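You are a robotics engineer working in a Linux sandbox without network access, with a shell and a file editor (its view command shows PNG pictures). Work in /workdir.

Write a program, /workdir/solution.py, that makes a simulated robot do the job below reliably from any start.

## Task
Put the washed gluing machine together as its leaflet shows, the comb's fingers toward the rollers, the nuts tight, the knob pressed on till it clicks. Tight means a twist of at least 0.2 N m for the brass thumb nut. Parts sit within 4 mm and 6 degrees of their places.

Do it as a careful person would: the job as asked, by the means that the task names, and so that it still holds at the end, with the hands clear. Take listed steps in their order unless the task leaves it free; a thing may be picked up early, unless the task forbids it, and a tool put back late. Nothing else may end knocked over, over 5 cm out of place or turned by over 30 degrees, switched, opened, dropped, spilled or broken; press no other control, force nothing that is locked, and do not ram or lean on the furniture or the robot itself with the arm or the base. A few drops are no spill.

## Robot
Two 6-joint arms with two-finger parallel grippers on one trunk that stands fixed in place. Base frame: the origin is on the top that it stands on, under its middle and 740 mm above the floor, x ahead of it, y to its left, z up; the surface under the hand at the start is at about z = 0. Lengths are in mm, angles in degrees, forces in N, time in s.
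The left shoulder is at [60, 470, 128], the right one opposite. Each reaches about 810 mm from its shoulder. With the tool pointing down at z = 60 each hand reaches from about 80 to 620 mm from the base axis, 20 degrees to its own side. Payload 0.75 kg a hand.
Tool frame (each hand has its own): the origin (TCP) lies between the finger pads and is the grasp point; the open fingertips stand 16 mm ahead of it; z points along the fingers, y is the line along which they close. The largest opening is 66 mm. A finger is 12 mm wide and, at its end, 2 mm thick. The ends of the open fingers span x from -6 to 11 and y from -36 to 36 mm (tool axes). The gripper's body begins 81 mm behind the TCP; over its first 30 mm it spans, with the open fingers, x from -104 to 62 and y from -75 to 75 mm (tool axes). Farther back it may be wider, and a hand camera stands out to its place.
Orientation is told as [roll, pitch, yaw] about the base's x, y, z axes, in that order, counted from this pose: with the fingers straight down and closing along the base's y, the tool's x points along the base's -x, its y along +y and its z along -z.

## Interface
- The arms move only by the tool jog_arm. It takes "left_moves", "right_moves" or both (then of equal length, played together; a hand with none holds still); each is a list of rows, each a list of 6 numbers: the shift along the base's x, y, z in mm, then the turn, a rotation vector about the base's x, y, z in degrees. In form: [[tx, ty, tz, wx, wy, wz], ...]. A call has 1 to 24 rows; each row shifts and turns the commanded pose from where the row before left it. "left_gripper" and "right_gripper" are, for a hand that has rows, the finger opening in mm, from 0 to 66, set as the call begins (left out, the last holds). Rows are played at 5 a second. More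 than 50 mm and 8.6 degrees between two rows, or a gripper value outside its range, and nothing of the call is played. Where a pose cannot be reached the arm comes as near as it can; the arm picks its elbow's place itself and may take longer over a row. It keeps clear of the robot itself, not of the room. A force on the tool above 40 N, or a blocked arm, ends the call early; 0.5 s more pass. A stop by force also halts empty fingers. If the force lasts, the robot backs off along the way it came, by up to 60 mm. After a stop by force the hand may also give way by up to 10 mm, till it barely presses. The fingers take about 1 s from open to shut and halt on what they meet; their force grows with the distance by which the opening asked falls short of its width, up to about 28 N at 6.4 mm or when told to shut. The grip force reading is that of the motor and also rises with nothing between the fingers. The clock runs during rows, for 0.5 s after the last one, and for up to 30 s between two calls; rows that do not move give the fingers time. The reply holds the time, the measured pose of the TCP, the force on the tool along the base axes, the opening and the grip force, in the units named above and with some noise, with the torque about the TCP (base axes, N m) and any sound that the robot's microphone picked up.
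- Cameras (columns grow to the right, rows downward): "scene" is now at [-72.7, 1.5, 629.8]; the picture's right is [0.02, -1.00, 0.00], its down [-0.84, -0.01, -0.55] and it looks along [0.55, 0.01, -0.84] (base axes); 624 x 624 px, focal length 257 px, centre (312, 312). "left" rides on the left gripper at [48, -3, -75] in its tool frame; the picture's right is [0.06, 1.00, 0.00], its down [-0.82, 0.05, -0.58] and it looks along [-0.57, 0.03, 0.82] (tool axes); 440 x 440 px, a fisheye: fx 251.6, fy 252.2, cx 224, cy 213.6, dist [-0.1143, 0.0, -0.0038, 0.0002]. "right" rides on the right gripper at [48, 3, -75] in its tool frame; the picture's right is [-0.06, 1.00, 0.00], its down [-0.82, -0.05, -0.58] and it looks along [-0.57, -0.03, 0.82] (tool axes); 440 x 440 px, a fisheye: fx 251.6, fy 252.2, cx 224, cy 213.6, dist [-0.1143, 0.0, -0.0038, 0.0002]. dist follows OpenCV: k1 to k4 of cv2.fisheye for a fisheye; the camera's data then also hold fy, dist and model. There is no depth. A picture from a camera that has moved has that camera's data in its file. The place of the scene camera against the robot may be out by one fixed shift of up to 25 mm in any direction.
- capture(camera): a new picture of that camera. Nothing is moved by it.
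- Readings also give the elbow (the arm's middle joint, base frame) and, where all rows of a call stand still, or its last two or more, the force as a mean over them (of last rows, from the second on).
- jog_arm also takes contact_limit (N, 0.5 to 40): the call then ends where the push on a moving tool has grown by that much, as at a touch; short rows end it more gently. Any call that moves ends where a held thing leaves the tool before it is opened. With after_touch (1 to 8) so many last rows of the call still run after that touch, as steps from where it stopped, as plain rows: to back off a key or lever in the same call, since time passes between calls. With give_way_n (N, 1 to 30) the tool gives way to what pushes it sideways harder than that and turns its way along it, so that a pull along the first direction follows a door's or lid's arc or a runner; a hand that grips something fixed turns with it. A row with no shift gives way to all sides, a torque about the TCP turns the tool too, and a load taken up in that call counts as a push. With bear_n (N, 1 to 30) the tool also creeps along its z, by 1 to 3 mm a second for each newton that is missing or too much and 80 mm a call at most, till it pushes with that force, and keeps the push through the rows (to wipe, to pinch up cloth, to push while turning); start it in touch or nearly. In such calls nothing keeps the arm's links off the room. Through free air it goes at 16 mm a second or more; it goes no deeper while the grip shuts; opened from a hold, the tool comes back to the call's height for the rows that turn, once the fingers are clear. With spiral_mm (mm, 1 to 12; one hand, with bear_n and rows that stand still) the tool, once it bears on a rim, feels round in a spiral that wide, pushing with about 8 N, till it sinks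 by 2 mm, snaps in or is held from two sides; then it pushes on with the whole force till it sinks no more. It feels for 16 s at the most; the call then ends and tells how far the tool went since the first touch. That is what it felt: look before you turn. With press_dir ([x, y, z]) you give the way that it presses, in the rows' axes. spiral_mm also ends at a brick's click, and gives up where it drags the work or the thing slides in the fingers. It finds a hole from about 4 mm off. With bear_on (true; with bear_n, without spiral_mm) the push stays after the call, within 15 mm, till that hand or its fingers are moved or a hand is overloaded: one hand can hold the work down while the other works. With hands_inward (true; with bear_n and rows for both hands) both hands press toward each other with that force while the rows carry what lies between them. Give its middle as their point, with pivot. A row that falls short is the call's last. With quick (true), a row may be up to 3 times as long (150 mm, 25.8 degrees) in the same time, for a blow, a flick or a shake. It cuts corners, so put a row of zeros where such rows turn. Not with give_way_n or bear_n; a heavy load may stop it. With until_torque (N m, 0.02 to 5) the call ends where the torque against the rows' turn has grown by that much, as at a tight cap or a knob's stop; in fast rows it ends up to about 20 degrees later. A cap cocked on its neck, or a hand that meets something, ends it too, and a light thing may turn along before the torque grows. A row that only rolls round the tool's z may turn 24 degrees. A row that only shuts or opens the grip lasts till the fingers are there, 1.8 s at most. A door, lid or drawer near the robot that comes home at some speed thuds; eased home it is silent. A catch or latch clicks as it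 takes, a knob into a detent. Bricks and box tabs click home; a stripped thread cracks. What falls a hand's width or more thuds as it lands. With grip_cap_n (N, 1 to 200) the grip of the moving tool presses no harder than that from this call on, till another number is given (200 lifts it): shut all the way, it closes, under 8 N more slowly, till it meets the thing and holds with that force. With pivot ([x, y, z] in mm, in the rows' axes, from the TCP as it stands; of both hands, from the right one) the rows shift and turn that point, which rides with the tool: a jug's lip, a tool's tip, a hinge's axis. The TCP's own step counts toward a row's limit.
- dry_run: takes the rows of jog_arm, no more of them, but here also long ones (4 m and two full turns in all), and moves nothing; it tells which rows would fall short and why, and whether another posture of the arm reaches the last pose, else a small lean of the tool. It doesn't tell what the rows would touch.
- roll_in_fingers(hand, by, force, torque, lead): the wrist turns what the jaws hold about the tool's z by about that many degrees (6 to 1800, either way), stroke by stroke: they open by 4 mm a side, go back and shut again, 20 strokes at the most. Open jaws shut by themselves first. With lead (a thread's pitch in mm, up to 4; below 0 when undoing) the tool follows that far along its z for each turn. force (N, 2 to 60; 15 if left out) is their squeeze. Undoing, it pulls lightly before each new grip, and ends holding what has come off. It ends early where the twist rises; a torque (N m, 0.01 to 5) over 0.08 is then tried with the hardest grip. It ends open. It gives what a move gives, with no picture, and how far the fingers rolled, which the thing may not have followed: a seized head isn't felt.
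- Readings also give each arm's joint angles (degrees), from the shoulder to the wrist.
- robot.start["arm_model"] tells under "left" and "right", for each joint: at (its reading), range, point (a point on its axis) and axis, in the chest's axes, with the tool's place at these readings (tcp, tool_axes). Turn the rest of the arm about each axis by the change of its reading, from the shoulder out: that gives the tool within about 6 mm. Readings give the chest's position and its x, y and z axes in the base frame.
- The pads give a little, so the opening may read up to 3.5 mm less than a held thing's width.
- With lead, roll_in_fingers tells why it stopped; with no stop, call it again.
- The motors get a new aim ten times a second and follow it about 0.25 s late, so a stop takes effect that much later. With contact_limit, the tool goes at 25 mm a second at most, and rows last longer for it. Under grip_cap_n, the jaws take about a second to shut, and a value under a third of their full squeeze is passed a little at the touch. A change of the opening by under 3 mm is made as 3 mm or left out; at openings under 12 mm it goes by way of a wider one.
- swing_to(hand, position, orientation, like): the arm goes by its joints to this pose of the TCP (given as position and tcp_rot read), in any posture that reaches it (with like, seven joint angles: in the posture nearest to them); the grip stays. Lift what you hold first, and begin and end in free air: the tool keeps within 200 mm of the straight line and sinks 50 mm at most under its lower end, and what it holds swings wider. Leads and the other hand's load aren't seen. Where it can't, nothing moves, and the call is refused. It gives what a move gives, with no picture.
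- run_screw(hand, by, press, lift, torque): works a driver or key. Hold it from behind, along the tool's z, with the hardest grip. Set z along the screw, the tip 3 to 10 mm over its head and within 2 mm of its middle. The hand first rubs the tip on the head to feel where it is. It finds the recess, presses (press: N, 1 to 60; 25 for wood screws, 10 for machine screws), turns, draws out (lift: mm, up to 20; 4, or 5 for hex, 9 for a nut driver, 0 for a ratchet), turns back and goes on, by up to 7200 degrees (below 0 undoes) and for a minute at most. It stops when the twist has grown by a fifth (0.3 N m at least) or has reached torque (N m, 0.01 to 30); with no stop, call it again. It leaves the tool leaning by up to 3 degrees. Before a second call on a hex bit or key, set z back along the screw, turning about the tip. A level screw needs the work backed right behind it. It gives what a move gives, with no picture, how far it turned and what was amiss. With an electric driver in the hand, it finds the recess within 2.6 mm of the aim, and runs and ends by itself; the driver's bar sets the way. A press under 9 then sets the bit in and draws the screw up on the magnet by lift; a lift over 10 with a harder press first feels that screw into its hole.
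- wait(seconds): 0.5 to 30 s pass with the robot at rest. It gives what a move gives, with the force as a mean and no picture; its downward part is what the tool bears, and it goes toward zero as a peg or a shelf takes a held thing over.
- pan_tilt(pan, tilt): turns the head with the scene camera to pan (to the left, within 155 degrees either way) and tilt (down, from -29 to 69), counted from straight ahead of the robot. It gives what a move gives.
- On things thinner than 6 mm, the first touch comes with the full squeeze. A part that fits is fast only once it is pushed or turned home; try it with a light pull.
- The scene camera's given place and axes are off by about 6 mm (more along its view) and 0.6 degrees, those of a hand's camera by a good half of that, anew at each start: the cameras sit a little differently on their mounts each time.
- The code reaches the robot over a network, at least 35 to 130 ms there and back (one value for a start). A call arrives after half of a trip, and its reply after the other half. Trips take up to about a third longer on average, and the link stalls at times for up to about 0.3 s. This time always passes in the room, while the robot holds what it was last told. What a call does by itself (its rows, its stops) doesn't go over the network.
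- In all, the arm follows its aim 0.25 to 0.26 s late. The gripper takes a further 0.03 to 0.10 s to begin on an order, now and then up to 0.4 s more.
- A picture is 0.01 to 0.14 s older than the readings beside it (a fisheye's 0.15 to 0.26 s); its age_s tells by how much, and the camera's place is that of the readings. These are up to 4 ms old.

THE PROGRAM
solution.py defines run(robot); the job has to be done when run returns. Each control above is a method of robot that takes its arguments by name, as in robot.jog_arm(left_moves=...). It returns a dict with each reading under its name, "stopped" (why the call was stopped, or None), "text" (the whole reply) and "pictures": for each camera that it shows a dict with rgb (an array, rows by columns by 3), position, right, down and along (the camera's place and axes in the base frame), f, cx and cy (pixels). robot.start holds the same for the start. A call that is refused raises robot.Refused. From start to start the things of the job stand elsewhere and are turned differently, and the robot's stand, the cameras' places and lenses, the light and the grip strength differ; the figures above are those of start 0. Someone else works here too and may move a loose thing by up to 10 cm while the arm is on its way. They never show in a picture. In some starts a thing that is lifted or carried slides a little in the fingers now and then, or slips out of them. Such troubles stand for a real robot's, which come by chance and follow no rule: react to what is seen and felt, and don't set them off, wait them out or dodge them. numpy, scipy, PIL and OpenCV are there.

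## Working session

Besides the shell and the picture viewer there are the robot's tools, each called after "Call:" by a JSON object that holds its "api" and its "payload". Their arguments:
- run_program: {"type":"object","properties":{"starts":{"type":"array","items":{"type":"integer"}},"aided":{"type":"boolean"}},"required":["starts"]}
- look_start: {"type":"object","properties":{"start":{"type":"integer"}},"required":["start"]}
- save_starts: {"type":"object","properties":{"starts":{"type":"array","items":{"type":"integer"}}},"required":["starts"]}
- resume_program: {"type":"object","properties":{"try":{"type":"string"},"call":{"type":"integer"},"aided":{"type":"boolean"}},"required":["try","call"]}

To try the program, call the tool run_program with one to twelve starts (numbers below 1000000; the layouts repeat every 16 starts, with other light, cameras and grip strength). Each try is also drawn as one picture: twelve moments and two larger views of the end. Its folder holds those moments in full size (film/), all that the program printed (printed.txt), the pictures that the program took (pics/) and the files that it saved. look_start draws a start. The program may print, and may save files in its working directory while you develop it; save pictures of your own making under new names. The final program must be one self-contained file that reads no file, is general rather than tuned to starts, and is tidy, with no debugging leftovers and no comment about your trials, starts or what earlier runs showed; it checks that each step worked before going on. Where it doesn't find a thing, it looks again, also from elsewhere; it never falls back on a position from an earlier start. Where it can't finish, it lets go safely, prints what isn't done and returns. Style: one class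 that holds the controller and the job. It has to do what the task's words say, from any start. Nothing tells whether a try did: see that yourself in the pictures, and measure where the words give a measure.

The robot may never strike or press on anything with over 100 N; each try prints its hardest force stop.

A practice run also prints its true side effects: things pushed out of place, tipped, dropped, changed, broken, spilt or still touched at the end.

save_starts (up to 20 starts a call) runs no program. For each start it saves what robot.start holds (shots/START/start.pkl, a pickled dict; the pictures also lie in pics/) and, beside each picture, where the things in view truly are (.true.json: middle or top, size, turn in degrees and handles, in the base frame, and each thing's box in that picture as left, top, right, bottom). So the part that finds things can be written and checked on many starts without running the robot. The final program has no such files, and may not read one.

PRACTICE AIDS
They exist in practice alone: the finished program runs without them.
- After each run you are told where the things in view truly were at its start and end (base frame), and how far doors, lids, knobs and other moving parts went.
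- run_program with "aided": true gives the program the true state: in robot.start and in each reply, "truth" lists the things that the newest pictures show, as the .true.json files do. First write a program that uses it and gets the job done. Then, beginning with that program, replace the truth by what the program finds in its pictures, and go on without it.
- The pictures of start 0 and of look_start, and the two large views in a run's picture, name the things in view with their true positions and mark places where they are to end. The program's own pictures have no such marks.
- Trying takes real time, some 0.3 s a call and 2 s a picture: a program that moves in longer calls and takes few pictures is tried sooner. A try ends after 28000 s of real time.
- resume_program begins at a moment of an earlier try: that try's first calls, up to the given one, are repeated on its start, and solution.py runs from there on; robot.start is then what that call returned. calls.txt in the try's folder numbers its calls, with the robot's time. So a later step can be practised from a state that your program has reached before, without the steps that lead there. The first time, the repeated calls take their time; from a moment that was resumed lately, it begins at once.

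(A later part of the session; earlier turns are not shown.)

Call:
{"api": "run_program", "payload": {"starts": [1000,1001,1002,1003,1004,1005,1006,1007]}}

```text
start 1000: the program ran to its end; ended at 2450 s after 1240 calls; force stops 1, the hardest at 40 N; side effects: none; picture: runs/046_start1000/film.png
truly, at the start (base frame, mm): 
truly, at the end (base frame, mm): glue pan middle [201.0, -1.0, 22.0], turned -90.0 degrees; bronze half bearing middle [200.0, 101.0, 44.0], turned -90.0 degrees; white spacer block middle [200.0, 101.0, 73.0], turned -90.0 degrees; bronze half bearing middle [200.0, -100.0, 102.0], turned -90.0 degrees; black cap bar middle [199.0, 100.0, 117.0], turned -90.0 degrees; white spacer block middle [200.0, -100.0, 73.0], turned 90.0 degrees; bronze half bearing middle [200.0, 100.0, 102.0], turned -90.0 degrees; black cap bar middle [201.0, -99.0, 117.0], turned 90.0 degrees; brass glue roller middle [200.0, -6.0, 52.0], turned 0.0 degrees; rubber feed roller middle [200.0, 2.0, 94.0], turned -180.0 degrees; steel metering roller middle [242.0, -1.0, 52.0], turned -180.0 degrees; pick-off comb middle [163.0, -1.0, 67.0], turned -90.0 degrees; brass thumb nut middle [225.0, 100.0, 130.0], turned 3.0 degrees; brass thumb nut middle [175.0, -100.0, 130.0], turned 51.0 degrees; brass thumb nut middle [175.0, 100.0, 130.0], turned -134.0 degrees; brass thumb nut middle [225.0, -100.0, 130.0], turned 136.0 degrees
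Setback: the bearing does not lie where it was seen.
Setback: the bearing slipped out of the right hand.
Setback: the spacer slipped out of the right hand.
Setback: the bearing slipped out of the right hand.
Setback: the cap bar slipped out of the left hand.
Setback: the left arm was halted: stopped in row 1 (left hand): the force on the tool passed its limit at 40 N (the readings are from after the stop); the commanded pose is now the measured one.
Setback: the left arm does not get to where it is sent.
The gluing machine is put together.

start 1001: the program ran to its end; ended at 1698 s after 928 calls; force stops 0; side effects: none; picture: runs/046_start1001/film.png
truly, at the start (base frame, mm): glue pan middle [462.0, -3.0, 14.0], turned -77.0 degrees; bronze half bearing middle [373.0, -411.0, 8.0], turned -31.0 degrees; white spacer block middle [122.0, -335.0, 21.0], turned -129.0 degrees; bronze half bearing middle [230.0, -333.0, 8.0], turned -91.0 degrees; black cap bar middle [395.0, -215.0, 6.0], turned 73.0 degrees; bronze half bearing middle [133.0, -149.0, 8.0], turned 142.0 degrees; white spacer block middle [183.0, -119.0, 21.0], turned 158.0 degrees; bronze half bearing middle [288.0, -413.0, 8.0], turned -61.0 degrees; black cap bar middle [242.0, -507.0, 6.0], turned -47.0 degrees; brass glue roller middle [244.0, 253.0, 38.0], turned -165.0 degrees; rubber feed roller middle [309.0, 278.0, 28.0], turned -165.0 degrees; steel metering roller middle [367.0, 294.0, 27.0], turned -165.0 degrees; pick-off comb middle [435.0, 312.0, 23.0], turned -75.0 degrees; brass thumb nut middle [352.0, -333.0, 7.0], turned -21.0 degrees; brass thumb nut middle [416.0, -350.0, 7.0], turned -36.0 degrees; brass thumb nut middle [440.0, -411.0, 7.0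], turned 124.0 degrees
truly, at the end (base frame, mm): glue pan middle [301.0, -49.0, 22.0], turned -90.0 degrees; bronze half bearing middle [300.0, 50.0, 44.0], turned 90.0 degrees; white spacer block middle [300.0, -150.0, 73.0], turned -90.0 degrees; bronze half bearing middle [300.0, -150.0, 102.0], turned -90.0 degrees; black cap bar middle [300.0, -150.0, 117.0], turned 90.0 degrees; white spacer block middle [300.0, 50.0, 73.0], turned -90.0 degrees; bronze half bearing middle [300.0, 50.0, 102.0], turned 90.0 degrees; black cap bar middle [301.0, 51.0, 117.0], turned 90.0 degrees; brass glue roller middle [300.0, -57.0, 52.0], turned -180.0 degrees; rubber feed roller middle [300.0, -49.0, 94.0], turned 0.0 degrees; steel metering roller middle [342.0, -50.0, 52.0], turned -180.0 degrees; pick-off comb middle [263.0, -50.0, 67.0], turned -90.0 degrees; brass thumb nut middle [275.0, 50.0, 130.0], turned 72.0 degrees; brass thumb nut middle [325.0, -150.0, 130.0], turned 26.0 degrees; brass thumb nut middle [275.0, -150.0, 130.0], turned -160.0 degrees; brass thumb nut middle [325.0, 50.0, 130.0], turned 141.0 degrees
Setback: the nut slipped out of the right hand.
The gluing machine is put together.

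start 1002: the program ran to its end; ended at 1757 s after 960 calls; force stops 0; side effects: none; picture: runs/046_start1002/film.png
truly, at the start (base frame, mm): 
truly, at the end (base frame, mm): glue pan middle [300.0, -149.0, 22.0], turned -90.0 degrees; white spacer block middle [300.0, -250.0, 73.0], turned -90.0 degrees; bronze half bearing middle [300.0, -250.0, 102.0], turned -90.0 degrees; black cap bar middle [301.0, -250.0, 117.0], turned 90.0 degrees; bronze half bearing middle [300.0, -49.0, 44.0], turned 90.0 degrees; white spacer block middle [300.0, -49.0, 73.0], turned -90.0 degrees; bronze half bearing middle [300.0, -50.0, 102.0], turned -90.0 degrees; black cap bar middle [300.0, -50.0, 117.0], turned -90.0 degrees; brass glue roller middle [300.0, -156.0, 52.0], turned 0.0 degrees; rubber feed roller middle [300.0, -148.0, 94.0], turned 0.0 degrees; steel metering roller middle [342.0, -151.0, 52.0], turned 0.0 degrees; pick-off comb middle [262.0, -149.0, 67.0], turned -90.0 degrees; brass thumb nut middle [275.0, -50.0, 130.0], turned 108.0 degrees; brass thumb nut middle [325.0, -250.0, 130.0], turned -63.0 degrees; brass thumb nut middle [275.0, -250.0, 130.0], turned 49.0 degrees; brass thumb nut middle [325.0, -50.0, 130.0], turned 14.0 degrees
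Setback: no steel roller is seen within reach.
The gluing machine is put together.

start 1003: the program ran to its end; ended at 1947 s after 1013 calls; force stops 0; side effects: none; picture: runs/046_start1003/film.png
truly, at the start (base frame, mm): glue pan middle [441.0, -44.0, 14.0], turned 92.0 degrees; bronze half bearing middle [305.0, -264.0, 8.0], turned 111.0 degrees; white spacer block middle [235.0, -444.0, 21.0], turned 75.0 degrees; bronze half bearing middle [223.0, -347.0, 8.0], turned -74.0 degrees; black cap bar middle [191.0, -58.0, 6.0], turned -26.0 degrees; bronze half bearing middle [289.0, -364.0, 8.0], turned -155.0 degrees; white spacer block middle [471.0, -400.0, 21.0], turned 135.0 degrees; bronze half bearing middle [149.0, -344.0, 8.0], turned -86.0 degrees; black cap bar middle [408.0, -494.0, 6.0], turned -149.0 degrees; brass glue roller middle [160.0, 172.0, 38.0], turned -164.0 degrees; rubber feed roller middle [224.0, 199.0, 28.0], turned -164.0 degrees; steel metering roller middle [282.0, 216.0, 27.0], turned -164.0 degrees; pick-off comb middle [499.0, 183.0, 11.0], turned -93.0 degrees; brass thumb nut middle [116.0, -133.0, 7.0], turned 25.0 degrees; brass thumb nut middle [537.0, -439.0, 7.0], turned 9.0 degrees; brass thumb nut middle [487.0, -157.0, 7.0], turned 22.0 degrees
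truly, at the end (base frame, mm): glue pan middle [301.0, -49.0, 22.0], turned 90.0 degrees; white spacer block middle [300.0, -150.0, 73.0], turned 90.0 degrees; bronze half bearing middle [300.0, 50.0, 102.0], turned 90.0 degrees; black cap bar middle [300.0, 50.0, 117.0], turned 90.0 degrees; bronze half bearing middle [300.0, 50.0, 44.0], turned 90.0 degrees; white spacer block middle [300.0, 50.0, 73.0], turned 90.0 degrees; bronze half bearing middle [300.0, -150.0, 102.0], turned -90.0 degrees; black cap bar middle [300.0, -151.0, 117.0], turned -90.0 degrees; brass glue roller middle [300.0, -56.0, 52.0], turned -180.0 degrees; rubber feed roller middle [300.0, -51.0, 94.0], turned -180.0 degrees; steel metering roller middle [342.0, -51.0, 52.0], turned -180.0 degrees; pick-off comb middle [263.0, -50.0, 67.0], turned -90.0 degrees; brass thumb nut middle [275.0, 50.0, 130.0], turned 45.0 degrees; brass thumb nut middle [325.0, -150.0, 130.0], turned 59.0 degrees; brass thumb nut middle [275.0, -150.0, 130.0], turned -101.0 degrees; brass thumb nut middle [325.0, 50.0, 130.0], turned 75.0 degrees
Setback: the spacer slipped out of the right hand.
Setback: the rubber roller slipped out of the left hand.
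Setback: no bearing is seen within reach.
The gluing machine is put together.

start 1004: the program ran to its end; ended at 1915 s after 1024 calls; force stops 1, the hardest at 40 N; side effects: none; picture: runs/046_start1004/film.png
truly, at the start (base frame, mm): 
truly, at the end (base frame, mm): glue pan middle [200.0, -49.0, 22.0], turned 90.0 degrees; bronze half bearing middle [200.0, -150.0, 44.0], turned -90.0 degrees; white spacer block middle [200.0, -150.0, 73.0], turned 90.0 degrees; bronze half bearing middle [200.0, -150.0, 102.0], turned -90.0 degrees; black cap bar middle [200.0, 50.0, 117.0], turned -90.0 degrees; black cap bar middle [199.0, -150.0, 117.0], turned -90.0 degrees; brass glue roller middle [200.0, -56.0, 52.0], turned -180.0 degrees; rubber feed roller middle [200.0, -51.0, 94.0], turned -180.0 degrees; steel metering roller middle [242.0, -51.0, 52.0], turned -180.0 degrees; pick-off comb middle [163.0, -51.0, 67.0], turned -90.0 degrees; brass thumb nut middle [225.0, 50.0, 130.0], turned -128.0 degrees; brass thumb nut middle [175.0, -150.0, 130.0], turned 109.0 degrees; brass thumb nut middle [225.0, -150.0, 130.0], turned -123.0 degrees; brass thumb nut middle [175.0, 50.0, 130.0], turned 37.0 degrees; black winding knob middle [201.0, -177.0, 52.0], turned 0.0 degrees; letter r type middle [220.0, 580.0, 12.0], turned -90.0 degrees
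Setback: the right arm was halted: stopped in row 1 (right hand): the force on the tool passed its limit at 40 N (the readings are from after the stop); the commanded pose is now the measured one.
Setback: the nut is not seen in the fingers.
The gluing machine is put together.

start 1005: the program ran to its end; ended at 1947 s after 1035 calls; force stops 0; side effects: none; picture: runs/046_start1005/film.png
truly, at the start (base frame, mm): 
truly, at the end (base frame, mm): glue pan middle [300.0, -1.0, 22.0], turned -90.0 degrees; white spacer block middle [300.0, -100.0, 73.0], turned -90.0 degrees; bronze half bearing middle [300.0, -100.0, 102.0], turned -90.0 degrees; black cap bar middle [300.0, -101.0, 117.0], turned -90.0 degrees; bronze half bearing middle [300.0, 101.0, 44.0], turned -90.0 degrees; white spacer block middle [300.0, 101.0, 73.0], turned -90.0 degrees; bronze half bearing middle [300.0, 100.0, 102.0], turned 90.0 degrees; black cap bar middle [300.0, 100.0, 117.0], turned -89.0 degrees; brass glue roller middle [299.0, -6.0, 52.0], turned 180.0 degrees; rubber feed roller middle [300.0, 1.0, 94.0], turned 180.0 degrees; steel metering roller middle [342.0, 0.0, 52.0], turned 0.0 degrees; pick-off comb middle [263.0, 1.0, 67.0], turned -90.0 degrees; brass thumb nut middle [275.0, -100.0, 130.0], turned 106.0 degrees; brass thumb nut middle [325.0, -100.0, 130.0], turned -176.0 degrees; brass thumb nut middle [325.0, 100.0, 130.0], turned 70.0 degrees; brass thumb nut middle [275.0, 100.0, 130.0], turned -133.0 degrees
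Setback: the bearing slipped out of the right hand.
Setback: the cap bar does not lie where it was seen.
The gluing machine is put together.

start 1006: the program ran to its end; ended at 1739 s after 948 calls; force stops 0; side effects: none; picture: runs/046_start1006/film.png
truly, at the start (base frame, mm): glue pan middle [362.0, -109.0, 14.0], turned 103.0 degrees; bronze half bearing middle [101.0, -326.0, 8.0], turned -40.0 degrees; white spacer block middle [268.0, -544.0, 21.0], turned -92.0 degrees; bronze half bearing middle [21.0, -292.0, 8.0], turned -89.0 degrees; black cap bar middle [199.0, -318.0, 6.0], turned 10.0 degrees; bronze half bearing middle [514.0, -420.0, 8.0], turned -150.0 degrees; white spacer block middle [203.0, -236.0, 21.0], turned 41.0 degrees; bronze half bearing middle [235.0, -446.0, 8.0], turned -85.0 degrees; black cap bar middle [239.0, -397.0, 6.0], turned -82.0 degrees; brass glue roller middle [145.0, 218.0, 38.0], turned -164.0 degrees; rubber feed roller middle [210.0, 245.0, 28.0], turned -164.0 degrees; steel metering roller middle [267.0, 262.0, 27.0], turned -164.0 degrees; pick-off comb middle [403.0, 299.0, 19.0], turned 6.0 degrees; brass thumb nut middle [28.0, -224.0, 7.0], turned 136.0 degrees; brass thumb nut middle [367.0, -480.0, 7.0], turned -19.0 degrees; brass thumb nut middle [150.0, -357.0, 7.0], turned -89.0 degrees
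truly, at the end (base frame, mm): glue pan middle [201.0, -49.0, 22.0], turned 90.0 degrees; white spacer block middle [200.0, 50.0, 73.0], turned 90.0 degrees; bronze half bearing middle [200.0, -150.0, 102.0], turned 90.0 degrees; black cap bar middle [200.0, -150.0, 117.0], turned -90.0 degrees; bronze half bearing middle [200.0, 50.0, 44.0], turned 90.0 degrees; white spacer block middle [200.0, -150.0, 73.0], turned -90.0 degrees; bronze half bearing middle [200.0, 50.0, 102.0], turned 90.0 degrees; black cap bar middle [200.0, 49.0, 117.0], turned 90.0 degrees; brass glue roller middle [200.0, -57.0, 52.0], turned 180.0 degrees; rubber feed roller middle [200.0, -50.0, 94.0], turned 180.0 degrees; steel metering roller middle [242.0, -50.0, 52.0], turned 0.0 degrees; pick-off comb middle [163.0, -49.0, 67.0], turned -90.0 degrees; brass thumb nut middle [175.0, 50.0, 130.0], turned 97.0 degrees; brass thumb nut middle [225.0, 50.0, 130.0], turned 31.0 degrees; brass thumb nut middle [175.0, -150.0, 130.0], turned -52.0 degrees; brass thumb nut middle [225.0, -150.0, 130.0], turned 16.0 degrees
The gluing machine is put together.

start 1007: the program ran to its end; ended at 3145 s after 1446 calls; force stops 4, the hardest at 51 N; side effects: none; picture: runs/046_start1007/film.png
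truly, at the start (base frame, mm): glue pan middle [463.0, -14.0, 14.0], turned 80.0 degrees; bronze half bearing middle [394.0, -222.0, 8.0], turned -94.0 degrees; white spacer block middle [437.0, -305.0, 21.0], turned -47.0 degrees; bronze half bearing middle [326.0, -251.0, 8.0], turned -89.0 degrees; black cap bar middle [166.0, -11.0, 6.0], turned 154.0 degrees; bronze half bearing middle [328.0, -462.0, 8.0], turned -121.0 degrees; white spacer block middle [532.0, -407.0, 21.0], turned 76.0 degrees; bronze half bearing middle [298.0, -337.0, 8.0], turned -87.0 degrees; black cap bar middle [185.0, -309.0, 6.0], turned 145.0 degrees; brass glue roller middle [139.0, 206.0, 38.0], turned -176.0 degrees; rubber feed roller middle [208.0, 219.0, 28.0], turned -176.0 degrees; steel metering roller middle [267.0, 223.0, 27.0], turned -176.0 degrees; pick-off comb middle [363.0, 213.0, 11.0], turned 97.0 degrees; brass thumb nut middle [258.0, -548.0, 7.0], turned -73.0 degrees; brass thumb nut middle [85.0, -109.0, 7.0], turned -52.0 degrees; brass thumb nut middle [529.0, -327.0, 7.0], turned -52.0 degrees
truly, at the end (base frame, mm): 
Setback: the comb slipped out of the left hand.
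Setback: the nut does not lie where it was seen.
Setback: the nut slipped out of the right hand.
Setback: the right arm was halted: stopped in row 1 (right hand): the force on the tool passed its limit at 40 N (the readings are from after the stop); the commanded pose is now the measured one.
Setback: the right arm was halted: stopped in row 1 (right hand): the force on the tool passed its limit at 48 N (the readings are from after the stop); the commanded pose is now the measured one.
Setback: the right arm was halted: stopped in row 2 (right hand): the force on the tool passed its limit at 48 N (the readings are from after the stop); the commanded pose is now the measured one.
Setback: the right arm was halted: it would meet the robot's body.
Setback: the right arm was halted: stopped in row 4 (right hand): the force on the tool changed by as much as was asked; the commanded pose now lies on the row's line, as far along as the tool got.
Setback: a move was refused: row 1 steps farther than a row can; nothing moved.
Setback: the right arm was halted: it would meet the robot's body.
Setback: the right arm was halted: stopped in row 3 (right hand): the force on the tool passed its limit at 51 N (the readings are from after the stop); the commanded pose is now the measured one.
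Setback: the right arm was halted: it would meet the robot's body.
Setback: the right arm was halted: it would meet the robot's body.
Setback: the right arm was halted: it would meet the robot's body.
Setback: the right arm was halted: it would meet the robot's body.
Setback: the right arm was halted: it would meet the robot's body.
Setback: the right arm was halted: it would meet the robot's body.
Setback: the right arm was halted: it would meet the robot's body.
Setback: the right arm was halted: it would meet the robot's body.
Setback: the right arm was halted: it would meet the robot's body.
Setback: the right arm was halted: it would meet the robot's body.
Setback: the right arm was halted: it would meet the robot's body.
Setback: the right arm was halted: it would meet the robot's body.
Setback: the right arm was halted: stopped in row 2 (right hand): the arm was blocked (arm near the robot's body); the commanded pose is now the measured one.
Not done: step 17, the nut.
Not done: step 18, the knob.
```

```bash
cd /workdir/runs/046_start1007; ls; ls pics | wc -l; ls pics | tail -12; ls film; tail -5 calls.txt; awk '{print $4}' calls.txt | sort | uniq -c
```

```text
calls.txt
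film
film.png
pics
printed.txt
solution.py
904
987_left.json
987_left.png
989_left.json
989_left.png
991_left.json
991_left.png
994_left.json
994_left.png
996_left.json
996_left.png
998_left.json
998_left.png
00_0s.png
01_56s.png
02_163s.png
03_262s.png
04_412s.png
05_813s.png
06_1001s.png
07_1378s.png
08_1699s.png
09_2100s.png
10_2872s.png
11_3145s.png
1441 3136.8 s jog_arm
1442 3139.0 s jog_arm
1443 3140.2 s jog_arm
1444 3141.7 s jog_arm
1445 3145.0 s jog_arm
    449 capture
    996 jog_arm
```

View /workdir/runs/046_start1007/film.png

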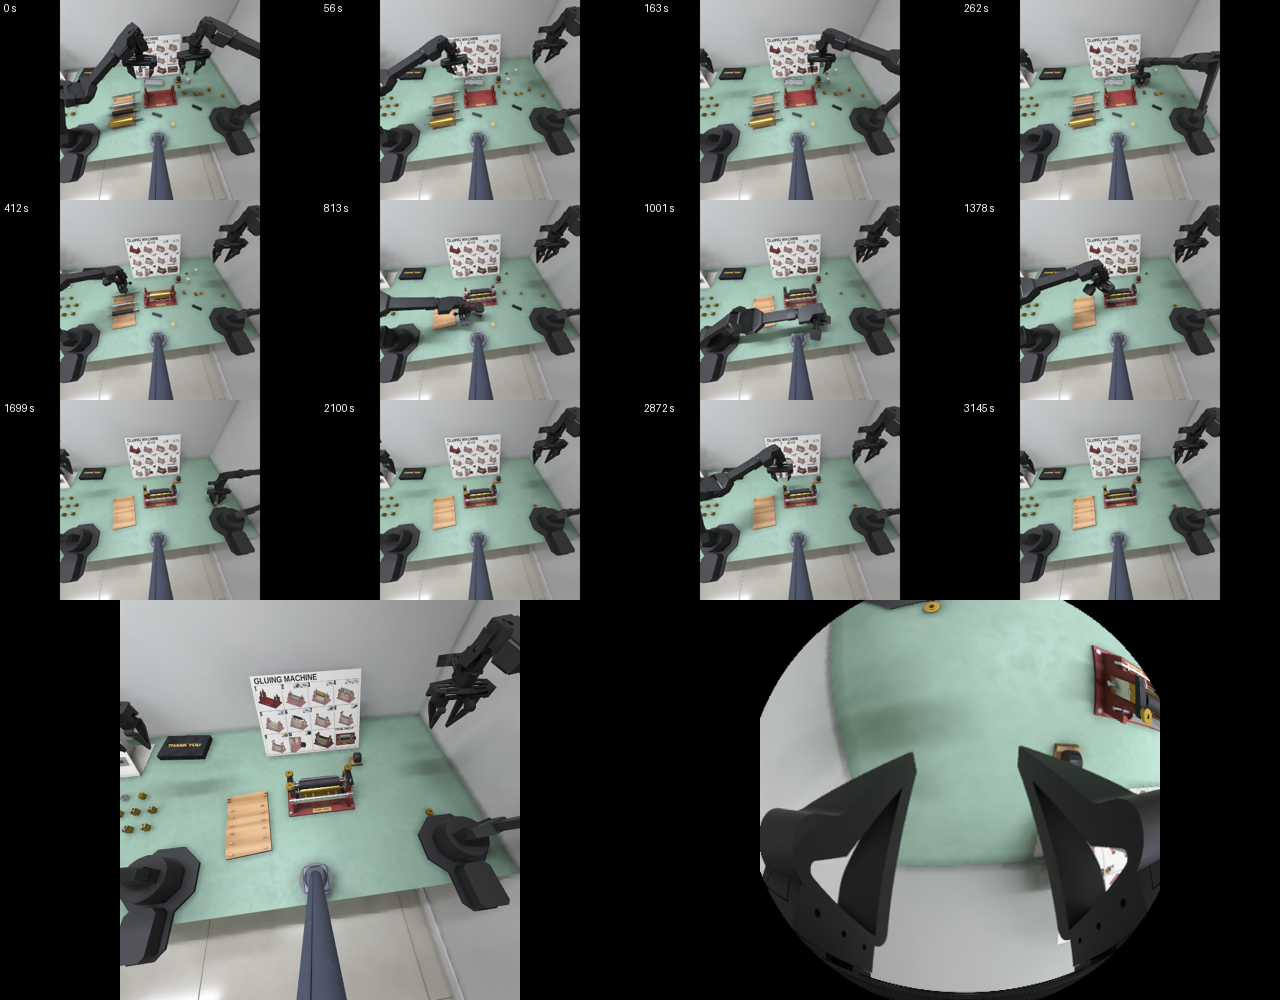

